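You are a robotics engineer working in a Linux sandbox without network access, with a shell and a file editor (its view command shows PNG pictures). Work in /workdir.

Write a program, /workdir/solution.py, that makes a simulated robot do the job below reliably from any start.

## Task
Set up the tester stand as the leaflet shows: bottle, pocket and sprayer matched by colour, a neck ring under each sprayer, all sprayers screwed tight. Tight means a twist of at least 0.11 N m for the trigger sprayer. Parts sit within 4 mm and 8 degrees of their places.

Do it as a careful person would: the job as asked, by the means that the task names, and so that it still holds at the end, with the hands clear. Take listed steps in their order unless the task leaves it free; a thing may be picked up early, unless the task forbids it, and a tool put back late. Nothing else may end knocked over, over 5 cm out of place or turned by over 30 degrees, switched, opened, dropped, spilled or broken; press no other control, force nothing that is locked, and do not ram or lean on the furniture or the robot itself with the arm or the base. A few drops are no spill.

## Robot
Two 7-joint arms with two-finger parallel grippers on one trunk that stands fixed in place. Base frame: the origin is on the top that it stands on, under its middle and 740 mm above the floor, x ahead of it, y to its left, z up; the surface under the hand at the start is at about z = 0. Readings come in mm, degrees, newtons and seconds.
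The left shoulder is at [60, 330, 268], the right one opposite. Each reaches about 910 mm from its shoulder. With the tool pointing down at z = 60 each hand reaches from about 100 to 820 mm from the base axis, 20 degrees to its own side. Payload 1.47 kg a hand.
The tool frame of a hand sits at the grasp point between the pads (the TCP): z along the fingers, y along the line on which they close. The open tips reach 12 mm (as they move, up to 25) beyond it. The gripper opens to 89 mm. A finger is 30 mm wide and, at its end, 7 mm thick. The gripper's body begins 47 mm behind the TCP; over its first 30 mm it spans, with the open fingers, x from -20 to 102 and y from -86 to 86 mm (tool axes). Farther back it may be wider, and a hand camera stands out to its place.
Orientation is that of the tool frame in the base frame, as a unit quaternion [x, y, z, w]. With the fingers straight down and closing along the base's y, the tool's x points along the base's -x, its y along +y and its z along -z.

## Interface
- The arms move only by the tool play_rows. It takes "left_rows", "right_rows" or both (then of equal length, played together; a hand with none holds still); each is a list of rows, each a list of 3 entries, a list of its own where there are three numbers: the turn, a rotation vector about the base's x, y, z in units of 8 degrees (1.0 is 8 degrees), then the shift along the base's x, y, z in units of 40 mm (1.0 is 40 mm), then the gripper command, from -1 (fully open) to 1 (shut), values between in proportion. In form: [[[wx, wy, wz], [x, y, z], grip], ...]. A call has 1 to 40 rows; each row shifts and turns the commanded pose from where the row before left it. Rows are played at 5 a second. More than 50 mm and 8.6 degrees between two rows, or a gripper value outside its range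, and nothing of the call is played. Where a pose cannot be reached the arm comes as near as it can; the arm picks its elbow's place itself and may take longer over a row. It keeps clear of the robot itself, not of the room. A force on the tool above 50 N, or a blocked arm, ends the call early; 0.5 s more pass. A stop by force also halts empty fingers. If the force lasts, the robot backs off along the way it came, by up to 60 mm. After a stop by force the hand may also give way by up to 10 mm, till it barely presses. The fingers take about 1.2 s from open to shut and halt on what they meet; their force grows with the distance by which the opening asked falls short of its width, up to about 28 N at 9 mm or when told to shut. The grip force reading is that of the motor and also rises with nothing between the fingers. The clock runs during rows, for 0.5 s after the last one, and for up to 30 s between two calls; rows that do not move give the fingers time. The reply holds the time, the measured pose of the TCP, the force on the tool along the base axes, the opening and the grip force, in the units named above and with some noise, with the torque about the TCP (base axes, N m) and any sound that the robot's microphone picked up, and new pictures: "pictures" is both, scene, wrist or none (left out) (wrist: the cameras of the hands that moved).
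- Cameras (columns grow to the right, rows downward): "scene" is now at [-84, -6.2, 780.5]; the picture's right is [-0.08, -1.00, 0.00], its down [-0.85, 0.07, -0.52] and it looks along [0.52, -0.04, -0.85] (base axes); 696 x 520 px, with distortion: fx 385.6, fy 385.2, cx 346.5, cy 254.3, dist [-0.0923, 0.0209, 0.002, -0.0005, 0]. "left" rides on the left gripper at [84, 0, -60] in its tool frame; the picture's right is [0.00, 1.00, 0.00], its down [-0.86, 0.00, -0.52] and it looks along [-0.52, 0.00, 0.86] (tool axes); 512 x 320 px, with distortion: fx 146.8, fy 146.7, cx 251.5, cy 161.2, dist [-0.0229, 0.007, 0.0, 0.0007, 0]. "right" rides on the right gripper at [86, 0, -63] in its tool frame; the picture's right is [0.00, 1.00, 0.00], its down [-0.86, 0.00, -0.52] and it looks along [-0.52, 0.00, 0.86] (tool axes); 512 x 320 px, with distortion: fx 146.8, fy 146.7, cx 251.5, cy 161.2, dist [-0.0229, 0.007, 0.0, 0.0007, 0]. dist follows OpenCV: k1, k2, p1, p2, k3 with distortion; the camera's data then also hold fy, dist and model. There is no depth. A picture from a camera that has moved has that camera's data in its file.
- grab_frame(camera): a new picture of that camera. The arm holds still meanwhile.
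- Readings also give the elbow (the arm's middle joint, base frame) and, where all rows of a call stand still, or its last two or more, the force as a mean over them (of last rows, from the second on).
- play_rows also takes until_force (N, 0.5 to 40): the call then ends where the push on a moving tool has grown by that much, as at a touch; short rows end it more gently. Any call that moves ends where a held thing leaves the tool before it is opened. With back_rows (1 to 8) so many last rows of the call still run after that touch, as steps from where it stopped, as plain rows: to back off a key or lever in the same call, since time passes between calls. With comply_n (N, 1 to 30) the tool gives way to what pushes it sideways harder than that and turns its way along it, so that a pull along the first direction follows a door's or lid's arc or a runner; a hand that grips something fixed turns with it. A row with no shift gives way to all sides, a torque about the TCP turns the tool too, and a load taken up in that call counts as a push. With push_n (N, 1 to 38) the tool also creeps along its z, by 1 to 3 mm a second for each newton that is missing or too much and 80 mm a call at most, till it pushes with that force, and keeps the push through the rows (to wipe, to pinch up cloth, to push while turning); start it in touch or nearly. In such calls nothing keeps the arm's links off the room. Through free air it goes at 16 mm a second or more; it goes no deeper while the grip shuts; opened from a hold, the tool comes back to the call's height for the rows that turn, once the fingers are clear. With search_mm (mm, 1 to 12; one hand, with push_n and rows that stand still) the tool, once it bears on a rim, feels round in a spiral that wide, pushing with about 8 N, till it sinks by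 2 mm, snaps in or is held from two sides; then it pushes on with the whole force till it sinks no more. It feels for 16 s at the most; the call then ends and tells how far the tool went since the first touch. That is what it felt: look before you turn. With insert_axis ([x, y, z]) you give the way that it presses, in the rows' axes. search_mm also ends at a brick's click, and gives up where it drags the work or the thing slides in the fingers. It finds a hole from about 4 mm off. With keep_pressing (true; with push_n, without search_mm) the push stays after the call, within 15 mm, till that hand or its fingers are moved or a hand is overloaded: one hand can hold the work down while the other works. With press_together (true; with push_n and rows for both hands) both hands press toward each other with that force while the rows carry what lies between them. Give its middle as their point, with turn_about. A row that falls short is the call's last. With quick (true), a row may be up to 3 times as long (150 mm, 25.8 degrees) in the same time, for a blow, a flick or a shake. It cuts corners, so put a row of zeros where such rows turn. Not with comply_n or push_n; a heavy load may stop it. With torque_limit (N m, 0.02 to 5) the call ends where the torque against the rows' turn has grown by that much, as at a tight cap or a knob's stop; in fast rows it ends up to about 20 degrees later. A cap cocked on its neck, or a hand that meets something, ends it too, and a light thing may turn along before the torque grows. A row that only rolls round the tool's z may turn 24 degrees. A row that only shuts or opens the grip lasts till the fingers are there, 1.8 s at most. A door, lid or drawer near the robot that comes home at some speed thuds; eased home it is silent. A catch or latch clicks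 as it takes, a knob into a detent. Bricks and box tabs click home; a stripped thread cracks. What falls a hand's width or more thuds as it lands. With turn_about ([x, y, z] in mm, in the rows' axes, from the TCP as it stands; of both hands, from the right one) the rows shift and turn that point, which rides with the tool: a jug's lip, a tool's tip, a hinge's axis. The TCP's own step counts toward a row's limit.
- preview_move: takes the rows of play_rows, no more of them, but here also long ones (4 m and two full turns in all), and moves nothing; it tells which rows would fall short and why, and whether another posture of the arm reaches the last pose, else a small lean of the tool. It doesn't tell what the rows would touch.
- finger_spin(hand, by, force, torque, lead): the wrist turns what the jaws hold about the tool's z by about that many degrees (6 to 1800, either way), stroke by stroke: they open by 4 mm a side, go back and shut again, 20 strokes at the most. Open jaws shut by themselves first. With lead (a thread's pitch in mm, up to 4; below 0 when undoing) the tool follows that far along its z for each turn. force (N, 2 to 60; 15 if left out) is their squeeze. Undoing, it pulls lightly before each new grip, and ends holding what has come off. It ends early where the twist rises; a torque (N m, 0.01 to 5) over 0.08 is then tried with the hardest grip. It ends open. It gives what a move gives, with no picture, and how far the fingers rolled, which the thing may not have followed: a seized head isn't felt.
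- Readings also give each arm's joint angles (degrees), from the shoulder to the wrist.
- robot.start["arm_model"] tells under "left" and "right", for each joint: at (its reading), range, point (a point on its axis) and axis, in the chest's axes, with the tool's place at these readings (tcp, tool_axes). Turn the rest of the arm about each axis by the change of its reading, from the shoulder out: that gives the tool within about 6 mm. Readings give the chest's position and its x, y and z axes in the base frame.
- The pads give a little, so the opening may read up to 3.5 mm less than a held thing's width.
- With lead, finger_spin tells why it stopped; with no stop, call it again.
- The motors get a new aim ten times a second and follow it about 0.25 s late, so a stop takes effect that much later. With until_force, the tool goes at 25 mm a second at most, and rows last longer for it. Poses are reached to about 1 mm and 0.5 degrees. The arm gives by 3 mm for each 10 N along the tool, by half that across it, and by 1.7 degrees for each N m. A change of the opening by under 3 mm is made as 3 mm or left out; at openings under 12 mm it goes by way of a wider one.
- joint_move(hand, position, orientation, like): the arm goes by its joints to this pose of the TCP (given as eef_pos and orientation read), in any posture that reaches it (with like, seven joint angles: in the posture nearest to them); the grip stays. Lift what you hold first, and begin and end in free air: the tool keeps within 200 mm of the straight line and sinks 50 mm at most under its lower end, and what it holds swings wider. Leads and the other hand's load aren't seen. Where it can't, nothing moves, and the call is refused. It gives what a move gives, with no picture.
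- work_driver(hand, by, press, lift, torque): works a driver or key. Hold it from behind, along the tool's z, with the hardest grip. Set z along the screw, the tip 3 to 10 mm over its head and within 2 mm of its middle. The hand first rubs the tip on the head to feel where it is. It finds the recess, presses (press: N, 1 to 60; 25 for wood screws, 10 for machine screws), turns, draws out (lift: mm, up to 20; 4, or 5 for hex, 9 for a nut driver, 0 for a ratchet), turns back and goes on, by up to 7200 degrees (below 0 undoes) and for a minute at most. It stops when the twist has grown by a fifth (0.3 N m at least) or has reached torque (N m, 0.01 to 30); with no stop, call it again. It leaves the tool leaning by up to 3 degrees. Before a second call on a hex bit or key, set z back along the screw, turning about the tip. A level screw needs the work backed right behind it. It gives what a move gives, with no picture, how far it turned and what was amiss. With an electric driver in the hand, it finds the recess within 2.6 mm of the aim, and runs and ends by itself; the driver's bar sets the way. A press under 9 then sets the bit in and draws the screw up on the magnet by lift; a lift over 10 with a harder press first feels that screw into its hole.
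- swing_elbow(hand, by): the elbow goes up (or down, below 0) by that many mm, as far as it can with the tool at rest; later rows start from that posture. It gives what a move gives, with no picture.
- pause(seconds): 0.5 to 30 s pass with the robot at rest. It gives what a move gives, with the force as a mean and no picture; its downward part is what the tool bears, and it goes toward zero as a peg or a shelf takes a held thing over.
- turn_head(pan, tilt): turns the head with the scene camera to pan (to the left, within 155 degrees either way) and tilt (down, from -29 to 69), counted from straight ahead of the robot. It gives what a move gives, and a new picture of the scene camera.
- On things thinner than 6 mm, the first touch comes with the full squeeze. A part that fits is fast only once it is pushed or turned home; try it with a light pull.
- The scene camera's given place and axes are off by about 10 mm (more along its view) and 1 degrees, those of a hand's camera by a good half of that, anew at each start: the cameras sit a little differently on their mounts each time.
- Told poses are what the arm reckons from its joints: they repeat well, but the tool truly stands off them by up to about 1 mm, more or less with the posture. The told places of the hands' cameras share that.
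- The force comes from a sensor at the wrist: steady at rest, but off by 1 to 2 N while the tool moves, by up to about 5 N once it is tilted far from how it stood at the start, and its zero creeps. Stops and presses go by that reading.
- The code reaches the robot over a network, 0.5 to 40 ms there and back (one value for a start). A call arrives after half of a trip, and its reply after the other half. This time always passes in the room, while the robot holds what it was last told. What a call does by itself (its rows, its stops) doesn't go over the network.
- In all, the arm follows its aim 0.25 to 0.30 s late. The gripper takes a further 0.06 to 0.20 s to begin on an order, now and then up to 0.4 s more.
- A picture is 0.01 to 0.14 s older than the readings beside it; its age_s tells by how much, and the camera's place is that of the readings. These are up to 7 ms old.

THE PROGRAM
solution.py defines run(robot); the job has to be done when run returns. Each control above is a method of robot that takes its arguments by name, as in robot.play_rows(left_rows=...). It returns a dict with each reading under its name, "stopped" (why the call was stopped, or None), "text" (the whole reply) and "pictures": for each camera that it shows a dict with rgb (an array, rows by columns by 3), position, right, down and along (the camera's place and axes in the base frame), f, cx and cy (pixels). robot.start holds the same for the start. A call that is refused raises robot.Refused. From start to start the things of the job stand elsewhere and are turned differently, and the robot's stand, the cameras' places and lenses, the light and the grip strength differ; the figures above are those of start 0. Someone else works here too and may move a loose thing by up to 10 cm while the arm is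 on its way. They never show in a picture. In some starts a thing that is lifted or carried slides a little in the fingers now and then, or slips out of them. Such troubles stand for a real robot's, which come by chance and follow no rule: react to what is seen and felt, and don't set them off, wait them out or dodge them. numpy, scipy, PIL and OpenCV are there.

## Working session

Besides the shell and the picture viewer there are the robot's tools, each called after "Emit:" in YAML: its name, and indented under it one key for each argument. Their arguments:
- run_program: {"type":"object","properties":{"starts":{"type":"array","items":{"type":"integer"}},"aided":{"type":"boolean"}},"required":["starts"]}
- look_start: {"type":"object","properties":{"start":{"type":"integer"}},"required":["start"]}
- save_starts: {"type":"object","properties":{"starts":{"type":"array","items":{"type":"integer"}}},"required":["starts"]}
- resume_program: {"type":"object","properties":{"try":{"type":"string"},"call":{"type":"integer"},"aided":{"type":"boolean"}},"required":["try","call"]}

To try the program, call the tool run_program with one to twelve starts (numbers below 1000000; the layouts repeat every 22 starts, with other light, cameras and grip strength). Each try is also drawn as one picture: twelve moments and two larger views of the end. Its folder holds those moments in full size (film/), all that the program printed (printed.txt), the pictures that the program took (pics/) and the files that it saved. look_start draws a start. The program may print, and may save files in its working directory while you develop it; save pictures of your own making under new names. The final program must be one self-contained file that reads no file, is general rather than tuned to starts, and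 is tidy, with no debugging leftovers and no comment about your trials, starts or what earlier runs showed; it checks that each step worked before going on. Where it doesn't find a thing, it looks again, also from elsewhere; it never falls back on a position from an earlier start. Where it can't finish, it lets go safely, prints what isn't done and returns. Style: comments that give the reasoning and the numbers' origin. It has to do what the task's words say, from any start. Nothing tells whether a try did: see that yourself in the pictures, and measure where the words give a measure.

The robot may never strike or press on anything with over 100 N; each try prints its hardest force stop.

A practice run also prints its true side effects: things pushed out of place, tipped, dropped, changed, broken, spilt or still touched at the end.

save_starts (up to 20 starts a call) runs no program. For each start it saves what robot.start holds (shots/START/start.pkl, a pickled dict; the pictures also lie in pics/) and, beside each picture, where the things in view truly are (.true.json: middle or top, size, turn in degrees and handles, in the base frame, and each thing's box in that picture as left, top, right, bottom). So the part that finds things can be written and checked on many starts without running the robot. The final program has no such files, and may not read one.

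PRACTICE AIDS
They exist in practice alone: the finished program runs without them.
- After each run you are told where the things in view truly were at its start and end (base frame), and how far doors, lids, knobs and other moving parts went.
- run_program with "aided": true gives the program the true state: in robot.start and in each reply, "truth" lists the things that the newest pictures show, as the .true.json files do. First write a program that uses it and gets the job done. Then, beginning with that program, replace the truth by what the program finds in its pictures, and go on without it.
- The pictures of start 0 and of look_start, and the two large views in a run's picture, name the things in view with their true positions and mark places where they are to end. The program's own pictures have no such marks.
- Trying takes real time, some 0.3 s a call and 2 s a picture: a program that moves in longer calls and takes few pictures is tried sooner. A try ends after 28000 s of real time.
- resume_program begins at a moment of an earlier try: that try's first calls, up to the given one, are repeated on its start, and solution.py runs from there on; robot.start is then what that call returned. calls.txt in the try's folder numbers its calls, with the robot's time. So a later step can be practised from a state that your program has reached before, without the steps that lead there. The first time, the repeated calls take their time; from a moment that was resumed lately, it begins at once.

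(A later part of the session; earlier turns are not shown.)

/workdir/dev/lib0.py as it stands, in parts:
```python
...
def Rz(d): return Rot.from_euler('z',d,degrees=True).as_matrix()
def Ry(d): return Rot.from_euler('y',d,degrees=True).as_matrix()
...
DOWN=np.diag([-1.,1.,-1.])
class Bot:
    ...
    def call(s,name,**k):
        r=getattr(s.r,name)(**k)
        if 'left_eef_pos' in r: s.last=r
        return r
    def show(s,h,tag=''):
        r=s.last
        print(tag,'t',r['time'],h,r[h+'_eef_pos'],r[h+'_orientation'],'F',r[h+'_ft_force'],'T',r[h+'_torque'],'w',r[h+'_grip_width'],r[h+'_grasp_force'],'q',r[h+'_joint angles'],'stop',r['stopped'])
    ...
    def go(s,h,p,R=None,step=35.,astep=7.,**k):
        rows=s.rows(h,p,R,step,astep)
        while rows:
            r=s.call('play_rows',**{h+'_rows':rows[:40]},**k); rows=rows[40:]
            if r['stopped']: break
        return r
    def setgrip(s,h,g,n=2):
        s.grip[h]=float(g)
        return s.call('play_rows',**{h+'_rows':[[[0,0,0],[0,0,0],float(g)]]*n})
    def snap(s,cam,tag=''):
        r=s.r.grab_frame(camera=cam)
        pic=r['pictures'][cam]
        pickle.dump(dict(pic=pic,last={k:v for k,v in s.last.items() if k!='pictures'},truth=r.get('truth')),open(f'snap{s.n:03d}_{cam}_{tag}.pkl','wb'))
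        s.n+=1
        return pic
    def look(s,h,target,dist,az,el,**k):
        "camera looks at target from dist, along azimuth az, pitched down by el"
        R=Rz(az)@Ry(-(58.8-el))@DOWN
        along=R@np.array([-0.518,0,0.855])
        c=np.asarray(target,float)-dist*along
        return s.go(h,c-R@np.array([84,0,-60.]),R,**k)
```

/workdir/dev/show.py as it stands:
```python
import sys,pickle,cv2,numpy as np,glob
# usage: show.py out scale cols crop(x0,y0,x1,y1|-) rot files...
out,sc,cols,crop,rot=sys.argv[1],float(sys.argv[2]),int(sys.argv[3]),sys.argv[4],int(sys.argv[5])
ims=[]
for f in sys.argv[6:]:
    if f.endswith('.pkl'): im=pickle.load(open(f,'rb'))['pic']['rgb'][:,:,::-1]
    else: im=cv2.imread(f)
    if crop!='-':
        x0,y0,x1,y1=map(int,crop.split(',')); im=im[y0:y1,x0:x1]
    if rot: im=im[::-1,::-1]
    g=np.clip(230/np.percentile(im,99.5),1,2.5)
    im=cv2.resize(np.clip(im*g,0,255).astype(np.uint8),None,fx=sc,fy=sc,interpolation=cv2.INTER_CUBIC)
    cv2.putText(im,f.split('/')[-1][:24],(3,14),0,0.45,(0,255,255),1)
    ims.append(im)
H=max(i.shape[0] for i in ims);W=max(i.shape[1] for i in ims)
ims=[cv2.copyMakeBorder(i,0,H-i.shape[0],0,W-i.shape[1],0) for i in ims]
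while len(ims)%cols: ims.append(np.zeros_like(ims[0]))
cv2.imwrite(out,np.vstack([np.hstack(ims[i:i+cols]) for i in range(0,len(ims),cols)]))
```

View /workdir/v/a.png

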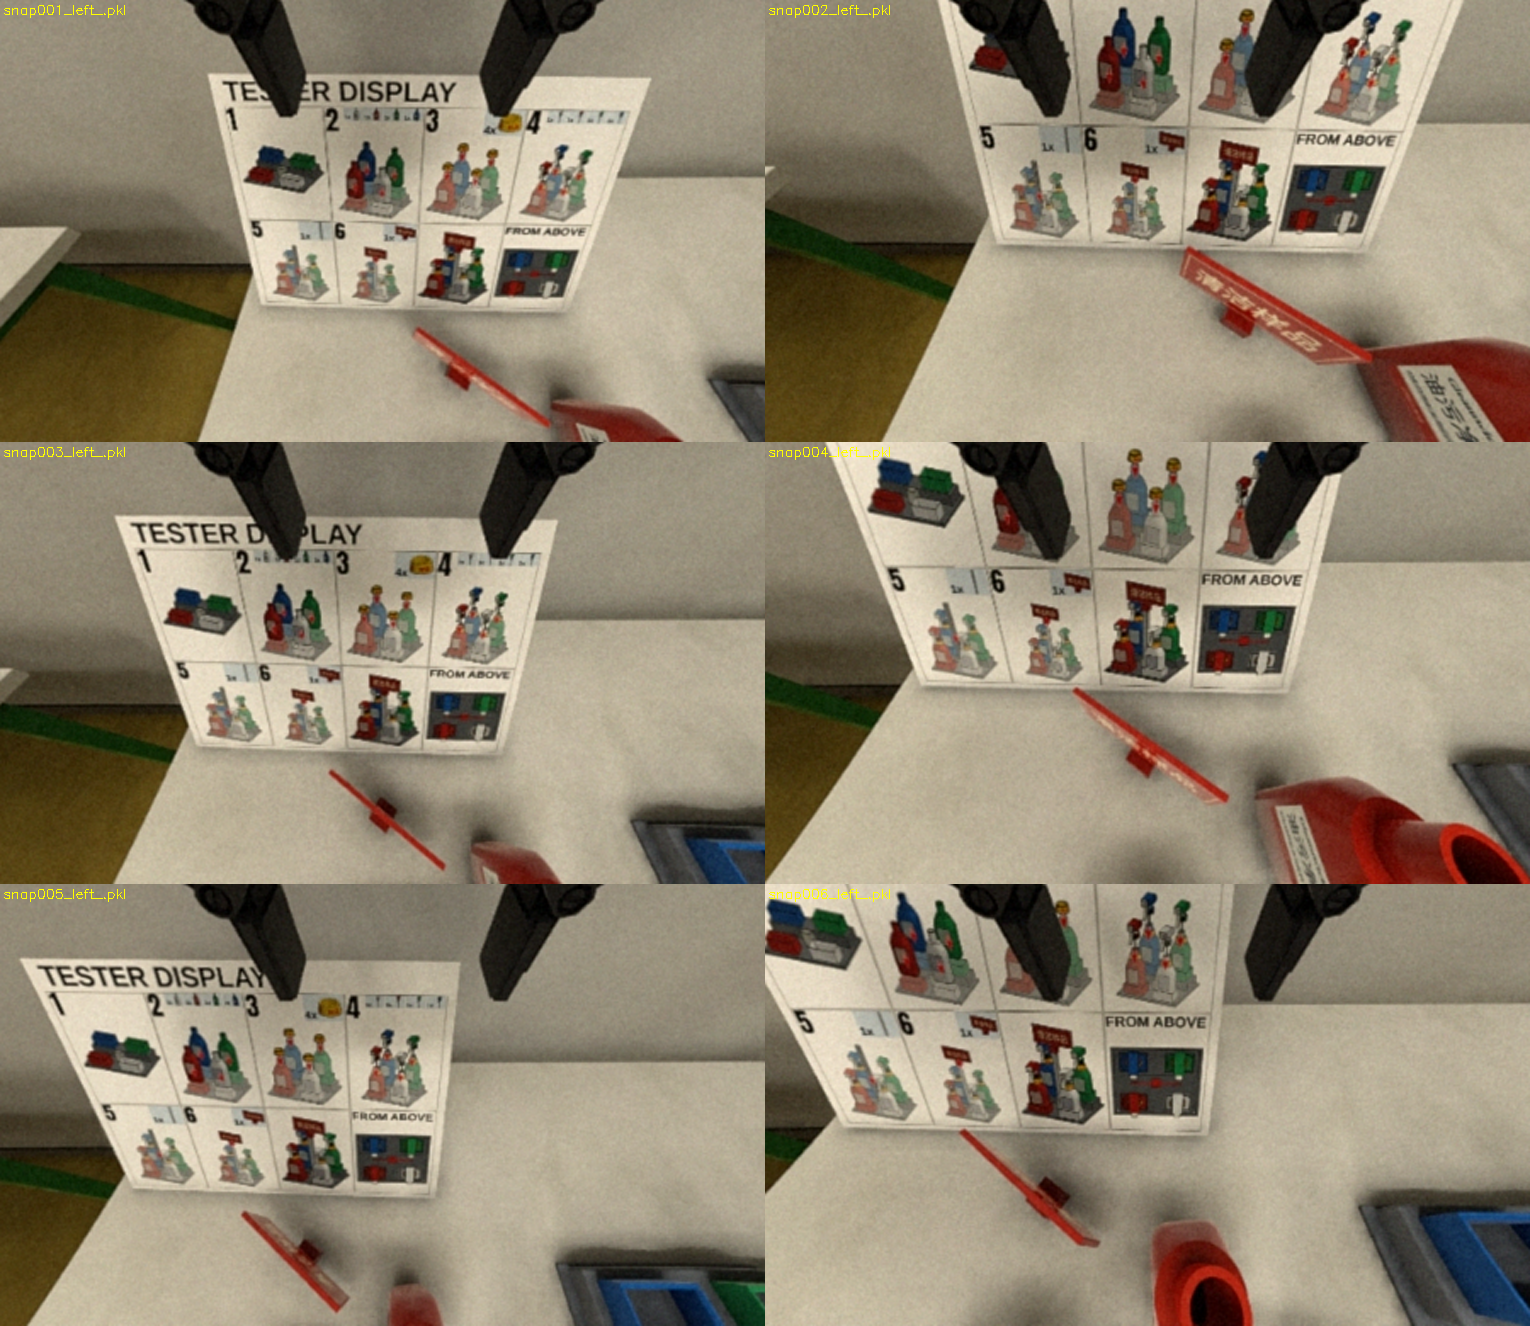

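View /workdir/v/b.png

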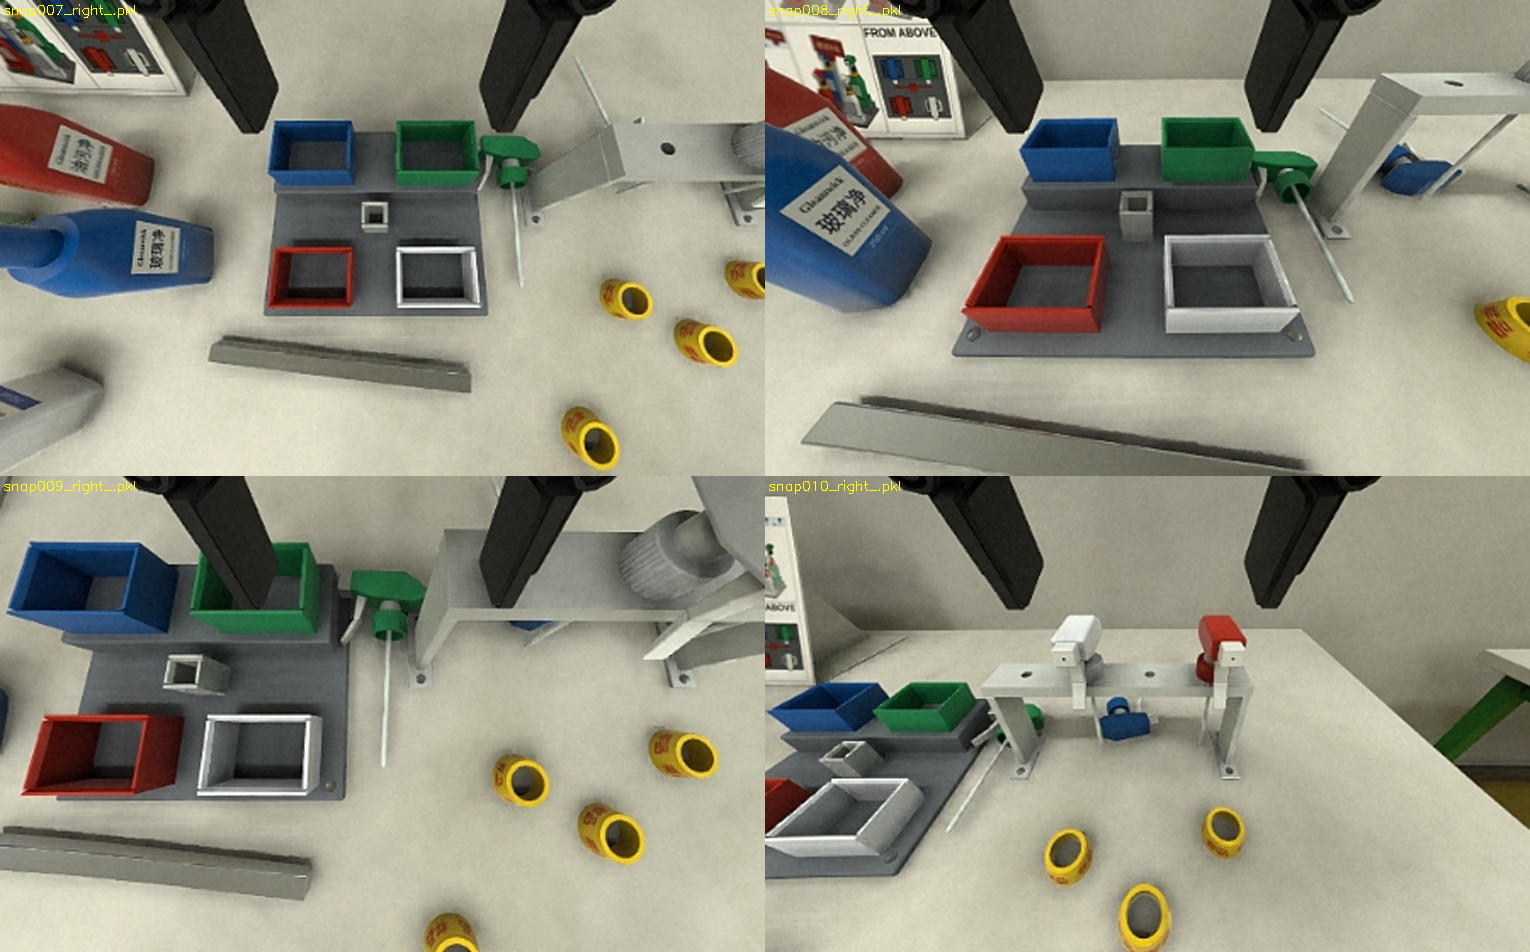

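```bash
cd /workdir; python3 -c "
import pickle, cv2, numpy as np
ims=[]
for s in range(22):
    d=pickle.load(open(f'shots/{s}/start.pkl','rb'))
    o=[]
    for c in ['left','right','scene']:
        im=d['pictures'][c]['rgb'].astype(np.float32)
        g=im.mean(2)
        gm=np.hypot(cv2.Sobel(g,cv2.CV_32F,1,0),cv2.Sobel(g,cv2.CV_32F,0,1))
        gb=cv2.GaussianBlur(g,(0,0),1.5); gm2=np.hypot(cv2.Sobel(gb,cv2.CV_32F,1,0),cv2.Sobel(gb,cv2.CV_32F,0,1))
        noise=np.median(np.abs(cv2.Laplacian(g,cv2.CV_32F)))
        w=np.percentile(g,80); m=(g>w*0.9)&(g<w*1.1)
        o.append('%s sharp %.2f noise %.1f lum %3d cast %s'%(c[0],np.percentile(gm,99)/np.percentile(gm2,99),noise,w,np.round(np.median(im[m],0)/w,2)))
    print(s,' | '.join(o), d['pictures']['left']['cx'],d['pictures']['right']['dist'][0])
    for c in ['left','right']:
        if s in (1,2,3,7,15,16): ims.append(d['pictures'][c]['rgb'][:,:,::-1])
cv2.imwrite('v/a.png',np.vstack([np.hstack(ims[i:i+3]) for i in range(0,12,3)]))
"
```

```text
0 l sharp 1.82 noise 3.0 lum  97 cast [1.07 1.01 0.9 ] | r sharp 2.19 noise 3.0 lum 119 cast [1.04 1.03 0.92] | s sharp 2.01 noise 2.7 lum 140 cast [1.01 1.01 0.93] 251.5 -0.0229
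1 l sharp 1.99 noise 2.3 lum 114 cast [1.04 1.04 0.9 ] | r sharp 1.87 noise 2.0 lum 125 cast [1.05 1.05 0.89] | s sharp 1.97 noise 5.3 lum 116 cast [1.13 1.   0.81] 251.5 -0.0229
2 l sharp 1.94 noise 4.3 lum 142 cast [1.04 1.03 0.93] | r sharp 2.04 noise 3.3 lum 137 cast [1.06 1.02 0.91] | s sharp 2.14 noise 4.0 lum 161 cast [1.02 1.01 0.9 ] 251.5 -0.0229
3 l sharp 1.61 noise 3.0 lum 156 cast [1.04 1.03 0.91] | r sharp 1.57 noise 2.0 lum 157 cast [1.05 1.01 0.91] | s sharp 1.93 noise 2.0 lum 163 cast [1.02 0.99 0.92] 251.5 -0.0229
4 l sharp 2.15 noise 5.0 lum 133 cast [1.08 1.   0.89] | r sharp 2.11 noise 3.3 lum 123 cast [1.12 1.02 0.89] | s sharp 1.90 noise 1.7 lum 133 cast [1.07 0.97 0.88] 251.5 -0.0229
5 l sharp 2.02 noise 4.0 lum 135 cast [1.03 1.   0.93] | r sharp 1.88 noise 2.0 lum 108 cast [1.04 1.01 0.94] | s sharp 1.72 noise 2.7 lum 121 cast [1.02 1.   0.94] 251.5 -0.0229
6 l sharp 1.66 noise 2.0 lum 142 cast [1.11 1.03 0.92] | r sharp 1.89 noise 3.7 lum 140 cast [1.05 1.02 0.94] | s sharp 1.96 noise 4.7 lum 159 cast [1.02 1.01 0.94] 251.5 -0.0229
7 l sharp 1.82 noise 2.7 lum 167 cast [0.98 1.   1.01] | r sharp 1.76 noise 2.3 lum 157 cast [1.01 0.99 0.97] | s sharp 1.82 noise 2.0 lum 158 cast [0.97 0.97 0.97] 251.5 -0.0229
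8 l sharp 2.03 noise 2.3 lum 142 cast [1.06 1.01 0.89] | r sharp 1.91 noise 2.7 lum 177 cast [1.03 1.02 0.94] | s sharp 2.04 noise 5.0 lum 157 cast [1.01 1.01 0.95] 251.5 -0.0229
9 l sharp 1.74 noise 2.3 lum 122 cast [1.07 1.01 0.91] | r sharp 1.60 noise 4.0 lum 112 cast [1.03 0.99 0.92] | s sharp 2.02 noise 2.0 lum 140 cast [1.05 1.   0.93] 251.5 -0.0229
10 l sharp 2.08 noise 2.0 lum 135 cast [1.03 1.01 0.92] | r sharp 2.03 noise 2.0 lum 141 cast [1.04 1.02 0.93] | s sharp 1.81 noise 4.0 lum 156 cast [1.05 0.99 0.89] 251.5 -0.0229
11 l sharp 1.86 noise 3.0 lum 166 cast [1.07 1.03 0.93] | r sharp 1.72 noise 2.0 lum 166 cast [1.07 1.03 0.92] | s sharp 2.03 noise 1.7 lum 181 cast [1.05 1.03 0.93] 251.5 -0.0229
12 l sharp 2.01 noise 5.0 lum 166 cast [1.05 1.03 0.94] | r sharp 2.10 noise 3.0 lum 162 cast [0.99 0.99 0.92] | s sharp 1.84 noise 5.0 lum 161 cast [0.94 0.99 0.97] 251.5 -0.0229
13 l sharp 1.89 noise 2.0 lum 148 cast [1.04 1.02 0.93] | r sharp 2.12 noise 2.3 lum 164 cast [1.07 1.01 0.93] | s sharp 1.77 noise 2.3 lum 157 cast [1.   1.   0.94] 251.5 -0.0229
14 l sharp 1.82 noise 2.7 lum 174 cast [1.07 1.03 0.92] | r sharp 1.62 noise 5.0 lum 135 cast [1.03 1.01 0.92] | s sharp 1.89 noise 2.7 lum 166 cast [1.03 0.98 0.9 ] 251.5 -0.0229
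15 l sharp 1.96 noise 4.7 lum 116 cast [1.08 1.01 0.89] | r sharp 2.06 noise 3.7 lum 129 cast [1.07 1.02 0.9 ] | s sharp 1.86 noise 1.7 lum 111 cast [1.01 0.99 0.93] 251.5 -0.0229
16 l sharp 1.81 noise 4.3 lum 136 cast [1.06 1.02 0.92] | r sharp 1.56 noise 2.7 lum 117 cast [1.05 1.01 0.92] | s sharp 1.99 noise 4.0 lum 139 cast [0.91 1.01 1.01] 251.5 -0.0229
17 l sharp 1.97 noise 5.0 lum 170 cast [1.   1.02 0.96] | r sharp 1.83 noise 4.0 lum 160 cast [1.07 1.02 0.92] | s sharp 1.95 noise 2.7 lum 172 cast [0.98 0.99 0.93] 251.5 -0.0229
18 l sharp 1.71 noise 4.0 lum 150 cast [1.06 1.02 0.88] | r sharp 2.16 noise 2.3 lum 140 cast [1.05 1.02 0.9 ] | s sharp 1.92 noise 3.3 lum 145 cast [1.02 1.02 0.91] 251.5 -0.0229
19 l sharp 1.59 noise 2.7 lum 124 cast [1.1  1.03 0.89] | r sharp 1.64 noise 5.3 lum 125 cast [1.07 1.05 0.9 ] | s sharp 1.76 noise 3.3 lum 150 cast [0.98 1.05 1.01] 251.5 -0.0229
20 l sharp 2.08 noise 2.0 lum 136 cast [1.1  1.02 0.87] | r sharp 2.15 noise 2.0 lum 130 cast [1.04 1.02 0.91] | s sharp 2.05 noise 2.3 lum 178 cast [0.97 1.02 0.96] 251.5 -0.0229
21 l sharp 1.94 noise 2.7 lum 139 cast [1.14 1.02 0.84] | r sharp 1.52 noise 1.7 lum 105 cast [1.08 1.02 0.86] | s sharp 2.03 noise 2.3 lum 100 cast [1.04 1.01 0.87] 251.5 -0.0229
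```

View /workdir/v/a.png

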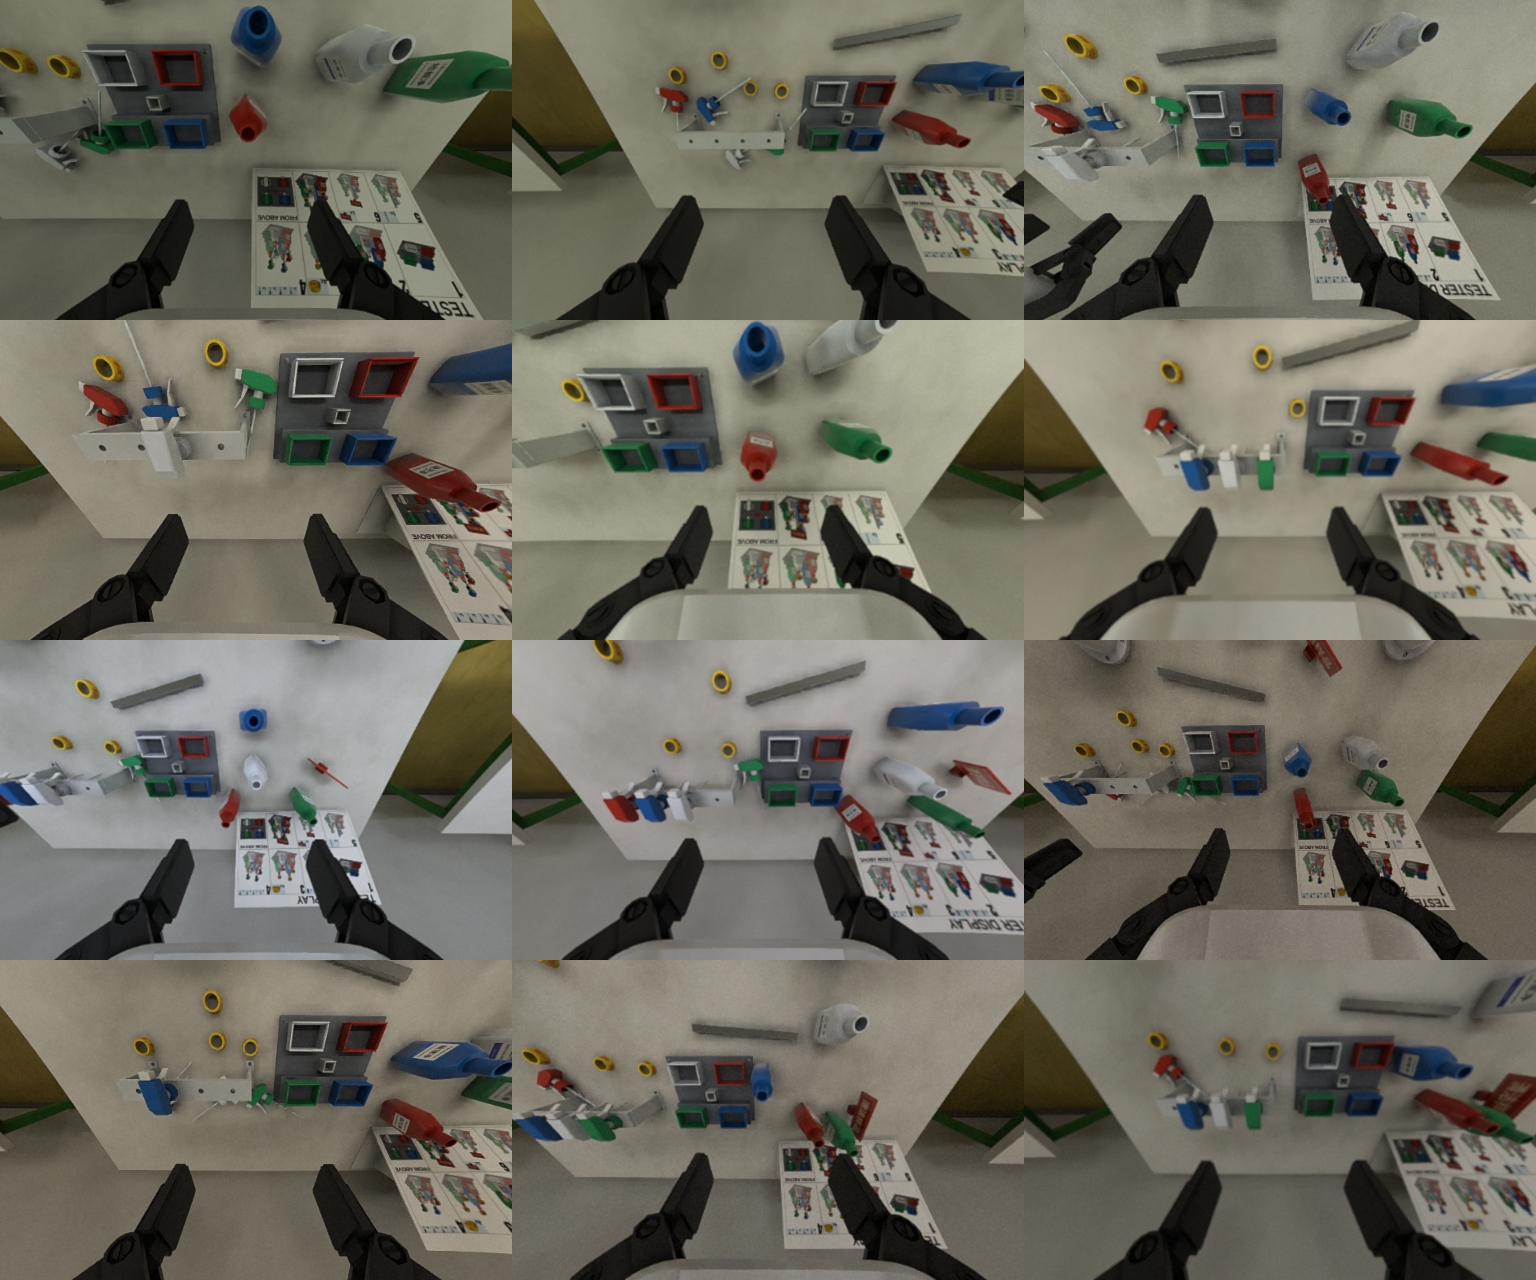

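```bash
cd /workdir; cat >> dev/lib0.py <<'EOF'
    def spin(s,h,deg,step=20):
        n=max(1,math.ceil(abs(deg)/step))
        return s.call('play_rows',**{h+'_rows':[[[0,0,deg/n/8],[0,0,0],s.grip[h]]]*n+[[[0,0,0],[0,0,0],s.grip[h]]]})
    def settle(s): s.call('pause',seconds=0.5)
EOF
cat > dev/e2.py <<'EOF'
def run(robot):
    b=Bot(robot)
    b.go('left',[300,450,400])
    S=[415,40,30]
    for az,el,d in [(0,75,260),(0,50,270),(-60,60,290),(-120,65,300),(-180,55,270),(-180,80,230),(-240,65,330)]:
        b.look('right',S,d,az,el); b.settle(); b.show('right'); b.snap('right','stand')
    b.go('right',[380,0,350],Rz(-120)@DOWN)
    b.go('right',[380,-250,350],Rz(-10)@DOWN)
    for az,el,d in [(0,45,260),(-90,70,260),(-180,50,260)]:
        b.look('right',[430,-250,130],d,az,el); b.settle(); b.show('right'); b.snap('right','rack')
    b.go('right',[380,-250,350],Rz(-90)@DOWN)
    b.go('right',[300,-350,350],Rz(-10)@DOWN)
    b.look('right',[240,-200,10],170,-10,70); b.settle(); b.show('right'); b.snap('right','ring')
    b.go('right',[300,-350,350],Rz(-10)@DOWN)
    for az,el,d in [(0,75,330),(60,60,300),(120,65,300),(180,55,280),(180,80,240)]:
        b.look('left',S,d,az,el); b.settle(); b.show('left'); b.snap('left','stand')
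    b.go('left',[400,200,350],Rz(90)@DOWN)
    for az,el,d in [(0,55,330),(90,70,330),(180,60,330)]:
        b.look('left',[380,380,60],d,az,el); b.settle(); b.show('left'); b.snap('left','bottles')
    b.go('left',[350,547,260],Rz(48)@DOWN)
    b.setgrip('left',-0.3)
    b.go('left',[350,547,190]); b.snap('left','pre')
    b.go('left',[350,547,150],step=15,until_force=8); b.show('left')
    b.setgrip('left',1,3); b.show('left'); b.snap('left','held')
    b.go('left',[350,547,380]); b.settle(); b.show('left'); b.snap('left','held')
    b.go('left',[400,60,400]); b.settle()
    b.go('right',[400,-250,400],Rz(90)@DOWN) if 0 else None
    r=b.call('joint_move',hand='right',position=[400,-220,400],orientation=list(Rot.from_matrix(Rz(90)@Ry(-58.8)@DOWN).as_quat())); b.show('right')
    b.look('right',[400,60,330],170,90,5); b.settle(); b.show('right'); b.snap('right','bottle')
    for i in range(7):
        b.spin('left',45); b.settle(); b.show('left'); b.snap('right','bottle')
EOF
cat dev/lib0.py dev/e2.py > solution.py
```

```text
(no output)
```

Emit:
run_program:
  starts: [20]
  aided: true

```text
start 20: the program ran to its end; ended at 136 s after 101 calls; force stops 0; side effects: ts bottle green is still touched; picture: runs/005_start20/film.png
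truly, at the start (base frame, mm): spray bottle middle [403.0, 251.0, 80.0], turned 62.0 degrees; neck ring middle [234.0, -126.0, 9.0], turned 41.0 degrees; spray bottle middle [350.0, 547.0, 80.0], turned 48.0 degrees; neck ring middle [253.0, -256.0, 9.0], turned 77.0 degrees; spray bottle middle [326.0, 266.0, 80.0], turned -100.0 degrees; neck ring middle [322.0, -137.0, 9.0], turned -58.0 degrees; spray bottle middle [310.0, 386.0, 80.0], turned 47.0 degrees; neck ring middle [146.0, -267.0, 9.0], turned -51.0 degrees; square post middle [228.0, 60.0, 8.0], turned -101.0 degrees; tester sign middle [494.0, 357.0, 45.0], turned -93.0 degrees; trigger sprayer middle [422.0, -280.0, 96.0], turned -90.0 degrees; trigger sprayer middle [449.0, -116.0, 18.0], turned 163.0 degrees; trigger sprayer middle [415.0, -424.0, 15.0], turned -131.0 degrees; trigger sprayer middle [422.0, -220.0, 96.0], turned -90.0 degrees
truly, at the end (base frame, mm): spray bottle middle [403.0, 251.0, 80.0], turned 62.0 degrees; neck ring middle [234.0, -126.0, 9.0], turned 41.0 degrees; spray bottle middle [399.0, 60.0, 329.0], turned 3.0 degrees; neck ring middle [253.0, -256.0, 9.0], turned 77.0 degrees; spray bottle middle [326.0, 266.0, 80.0], turned -100.0 degrees; neck ring middle [322.0, -137.0, 9.0], turned -58.0 degrees; spray bottle middle [310.0, 386.0, 80.0], turned 47.0 degrees; neck ring middle [146.0, -267.0, 9.0], turned -51.0 degrees; square post middle [228.0, 60.0, 8.0], turned -101.0 degrees; tester sign middle [494.0, 357.0, 45.0], turned -93.0 degrees; trigger sprayer middle [422.0, -280.0, 96.0], turned -90.0 degrees; trigger sprayer middle [449.0, -116.0, 18.0], turned 163.0 degrees; trigger sprayer middle [415.0, -424.0, 15.0], turned -131.0 degrees; trigger sprayer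 middle [422.0, -220.0, 96.0], turned -90.0 degrees
 -118.4] stop None
 t 85.9 left [378.8, 336.9, 294.8] [-0.702, 0.705, -0.071, -0.067] F [-0.2, 0.2, 0.2] T [0.0, -0.03, 0.01] w 88.8 0.0 q [81.3, -75.6, -50.0, 130.6, -43.3, 100.1, -44.7] stop None
 t 90.1 left [462.1, 380.5, 284.6] [1.0, -0.001, 0.011, 0.003] F [-0.3, 0.1, 0.2] T [-0.01, -0.06, 0.01] w 88.8 0.1 q [75.3, -44.7, -61.4, 120.6, -38.5, 84.6, 25.9] stop None
 t 99.2 left [349.8, 546.7, 149.5] [-0.408, 0.913, -0.002, 0.001] F [-0.1, 0.4, 0.1] T [-0.05, -0.03, 0.0] w 58.0 0.1 q [60.7, -96.8, -65.6, 138.0, -75.9, 111.0, -111.9] stop None
 t 101.4 left [350.3, 546.9, 151.3] [-0.408, 0.913, -0.003, 0.002] F [0.2, 0.0, 3.5] T [-0.11, -0.05, 0.0] w 22.7 28.3 q [60.7, -96.7, -65.4, 138.0, -75.7, 110.9, -111.9] stop None
 t 104.5 left [350.1, 547.0, 379.0] [-0.408, 0.913, -0.002, 0.002] F [0.2, 0.6, -0.3] T [-0.08, 0.03, 0.0] w 22.7 27.8 q [72.8, -72.5, -43.8, 107.0, -53.5, 124.5, -112.8] stop None
 t 113.7 right [400.0, -220.5, 400.2] [-0.614, 0.617, 0.347, 0.348] F [0.1, -0.2, -0.4] T [0.07, 0.02, 0.06] w 88.8 0.1 q [-24.1, -23.5, 4.7, 127.1, 56.5, 99.4, 67.9] stop None
 t 116.7 right [399.7, -10.5, 376.4] [0.634, -0.629, -0.32, -0.317] F [-0.2, -0.3, 0.1] T [0.03, 0.0, 0.03] w 88.8 0.0 q [-14.8, -25.5, 31.0, 128.5, 69.3, 73.2, 82.5] stop None
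 t 119.1 left [399.1, 59.5, 400.5] [0.726, -0.688, 0.001, -0.002] F [-0.2, 0.6, -0.3] T [-0.09, -0.04, 0.0] w 22.7 27.6 q [105.6, -14.8, -56.7, 96.1, -12.6, 92.1, -37.5] stop None
 t 121.5 left [399.4, 59.7, 400.1] [0.934, -0.357, 0.0, -0.003] F [-0.1, 0.1, -0.2] T [-0.01, -0.02, 0.0] w 22.7 28.2 q [98.9, -12.3, -52.2, 96.0, -10.0, 91.7, 5.1] stop None
 t 123.9 left [399.3, 59.7, 399.4] [1.0, 0.026, -0.001, -0.002] F [-0.1, 0.3, -0.3] T [-0.05, -0.02, 0.0] w 22.7 27.8 q [90.1, -10.2, -45.5, 96.0, -7.3, 91.4, 47.9] stop None
 t 126.3 left [399.4, 59.7, 399.9] [0.913, 0.408, -0.001, -0.002] F [0.2, 0.4, -0.3] T [-0.06, 0.02, 0.0] w 22.7 27.4 q [86.8, -9.7, -42.9, 96.0, -6.5, 91.3, 92.3] stop None
 t 128.7 left [399.7, 60.1, 399.6] [0.689, 0.725, -0.001, -0.001] F [-0.2, 0.2, 0.0] T [-0.04, -0.03, 0.01] w 22.7 28.5 q [79.9, -8.9, -37.1, 96.2, -5.2, 91.0, 135.9] stop None
 t 133.1 left [399.2, 59.6, 399.5] [0.359, 0.933, -0.002, 0.0] F [0.1, 0.4, -0.3] T [-0.05, 0.0, 0.01] w 22.7 28.0 q [-53.8, -33.0, 65.4, 94.5, 30.3, 99.3, 150.9] stop None
 t 135.5 left [399.1, 59.7, 400.3] [-0.026, 1.0, -0.002, 0.001] F [-0.1, 0.2, -0.3] T [-0.03, -0.02, 0.0] w 22.7 27.7 q [-78.4, -63.5, 52.5, 90.6, 57.8, 122.6, 175.2] stop None
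```

```bash
cd /workdir; R=runs/005_start20; ls $R | head -60 | tr '\n' ' '; cut -c1-220 $R/printed.txt | head -20; python3 dev/show.py v/a.png 2 4 150,0,350,260 1 $R/snap*right_bottle.pkl; python3 dev/show.py v/b.png 1.3 3 60,0,460,300 1 $R/snap*rack* $R/snap*ring* $R/snap*bottles* $R/snap*pre* $R/snap*held*
```

```text
calls.txt film film.png pics printed.txt snap000_right_stand.pkl snap001_right_stand.pkl snap002_right_stand.pkl snap003_right_stand.pkl snap004_right_stand.pkl snap005_right_stand.pkl snap006_right_stand.pkl snap007_right_rack.pkl snap008_right_rack.pkl snap009_right_rack.pkl snap010_right_ring.pkl snap011_left_stand.pkl snap012_left_stand.pkl snap013_left_stand.pkl snap014_left_stand.pkl snap015_left_stand.pkl snap016_left_bottles.pkl snap017_left_bottles.pkl snap018_left_bottles.pkl snap019_left_pre.pkl snap020_left_held.pkl snap021_left_held.pkl snap022_right_bottle.pkl snap023_right_bottle.pkl snap024_right_bottle.pkl snap025_right_bottle.pkl snap026_right_bottle.pkl snap027_right_bottle.pkl snap028_right_bottle.pkl snap029_right_bottle.pkl solution.py  t 4.9 right [411.9, 40.2, 199.5] [0.0, 0.99, -0.001, -0.14] F [0.0, -0.2, 0.3] T [0.04, -0.02, 0.01] w 88.8 0.0 q [46.3, 18.7, -5.4, 96.5, 12.4, 77.6, -143.0] stop None
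 t 7.3 right [333.2, 39.5, 190.8] [0.001, 0.997, 0.002, 0.077] F [0.0, -0.3, -0.1] T [0.03, 0.0, 0.01] w 88.8 0.1 q [56.5, -2.9, -0.1, 128.1, -9.4, 50.2, -117.8] stop None
 t 10.7 right [383.5, 93.2, 218.8] [0.498, 0.867, 0.004, -0.011] F [0.1, -0.2, -0.4] T [0.02, 0.02, 0.0] w 88.8 0.0 q [53.9, 12.2, -2.0, 103.5, 1.9, 64.1, -69.1] stop None
 t 14.1 right [440.7, 83.4, 233.5] [0.866, 0.497, 0.046, -0.025] F [0.0, -0.4, -0.2] T [0.06, 0.0, 0.01] w 88.8 0.1 q [57.6, 13.2, -11.9, 101.3, 4.7, 59.9, -15.7] stop None
 t 17.5 right [481.8, 40.8, 197.1] [1.0, 0.0, -0.031, 0.001] F [0.0, 0.2, -0.7] T [-0.02, 0.02, 0.01] w 88.8 0.0 q [56.1, 22.0, -18.7, 94.0, 9.7, 68.2, 34.6] stop None
 t 19.9 right [398.5, 39.9, 169.5] [0.983, 0.0, 0.184, -0.001] F [0.0, -0.1, -0.5] T [0.0, -0.02, 0.01] w 88.8 0.1 q [71.6, 2.6, -19.3, 128.8, -25.9, 38.2, 71.5] stop None
 t 23.4 right [446.1, -14.3, 261.0] [0.865, -0.499, 0.046, 0.027] F [-0.1, 0.1, -0.1] T [-0.03, 0.0, 0.0] w 88.8 0.0 q [64.1, 5.9, -23.2, 104.9, -3.9, 70.9, 102.2] stop None
 t 33.5 right [342.3, -250.1, 275.7] [0.003, 0.993, -0.002, 0.118] F [0.1, 0.1, -0.1] T [-0.02, 0.02, 0.01] w 88.8 0.1 q [62.1, -58.1, -29.5, 149.5, -35.3, 76.5, -130.5] stop None
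 t 37.9 right [430.7, -232.3, 299.3] [0.704, 0.704, 0.067, -0.068] F [0.1, -0.3, 0.0] T [0.04, 0.02, 0.01] w 88.8 0.0 q [53.9, -26.8, -37.6, 126.5, -5.8, 71.8, -69.4] stop None
 t 42.3 right [504.9, -250.1, 282.8] [0.997, 0.0, -0.075, 0.001] F [0.3, 0.0, -0.3] T [0.01, 0.06, 0.02] w 88.8 0.1 q [41.2, 2.4, -32.4, 104.1, 2.5, 82.4, 8.2] stop None
 t 51.9 right [252.6, -202.4, 94.6] [0.087, 0.991, 0.005, -0.098] F [-0.1, -0.5, -0.2] T [0.07, 0.0, 0.01] w 88.8 0.0 q [81.7, -48.9, -59.8, 163.9, -37.8, 62.1, -110.8] stop None
 t 59.2 left [392.7, 40.8, 267.3] [0.0, 0.99, 0.001, -0.14] F [-0.2, 0.2, 0.2] T [-0.05, -0.04, 0.0] w 88.8 0.2 q [80.3, 5.4, -46.3, 104.6, 12.7, 85.5, -148.9] stop None
 t 62.6 left [381.3, -18.5, 228.0] [-0.501, 0.865, -0.008, -0.009] F [-0.2, 0.3, -0.2] T [-0.05, -0.03, 0.01] w 88.8 0.0 q [85.1, 0.5, -38.4, 116.6, 1.8, 62.3, -74.0] stop None
 t 66.0 left [439.8, -3.3, 233.6] [0.864, -0.501, 0.045, 0.026] F [0.2, 0.6, -0.3] T [-0.08, 0.02, 0.0] w 88.8 0.1 q [79.5, 3.2, -39.7, 114.6, 5.0, 57.4, -22.8] stop None
 t 70.2 left [487.7, 39.2, 203.9] [1.0, 0.0, -0.031, -0.001] F [0.1, 0.7, 0.2] T [-0.1, 0.0, 0.01] w 88.8 0.0 q [74.9, 17.3, -46.4, 104.5, 15.3, 67.4, 23.1] stop None
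 t 73.4 left [400.7, 40.0, 180.4] [0.983, 0.001, 0.185, 0.001] F [0.1, 0.0, 0.2] T [0.03, 0.03, 0.02] w 88.8 0.0 q [85.0, -11.9, -38.9, 139.7, -36.5, 39.9, 72.3] stop None
 t 81.0 left [278.3, 380.5, 276.6] [-0.003, 0.999, 0.002, 0.035] F [-0.2, 0.2, 0.1] T [-0.02, -0.03, 0.0] w 88.8 0.0 q [88.3, -100.8, -32.0, 143.9, -47.5, 128.4, -118.4] stop None
 t 85.9 left [378.8, 336.9, 294.8] [-0.702, 0.705, -0.071, -0.067] F [-0.2, 0.2, 0.2] T [0.0, -0.03, 0.01] w 88.8 0.0 q [81.3, -75.6, -50.0, 130.6, -43.3, 100.1, -44.7] stop None
 t 90.1 left [462.1, 380.5, 284.6] [1.0, -0.001, 0.011, 0.003] F [-0.3, 0.1, 0.2] T [-0.01, -0.06, 0.01] w 88.8 0.1 q [75.3, -44.7, -61.4, 120.6, -38.5, 84.6, 25.9] stop None
 t 99.2 left [349.8, 546.7, 149.5] [-0.408, 0.913, -0.002, 0.001] F [-0.1, 0.4, 0.1] T [-0.05, -0.03, 0.0] w 58.0 0.1 q [60.7, -96.8, -65.6, 138.0, -75.9, 111.0, -111.9] stop None
```

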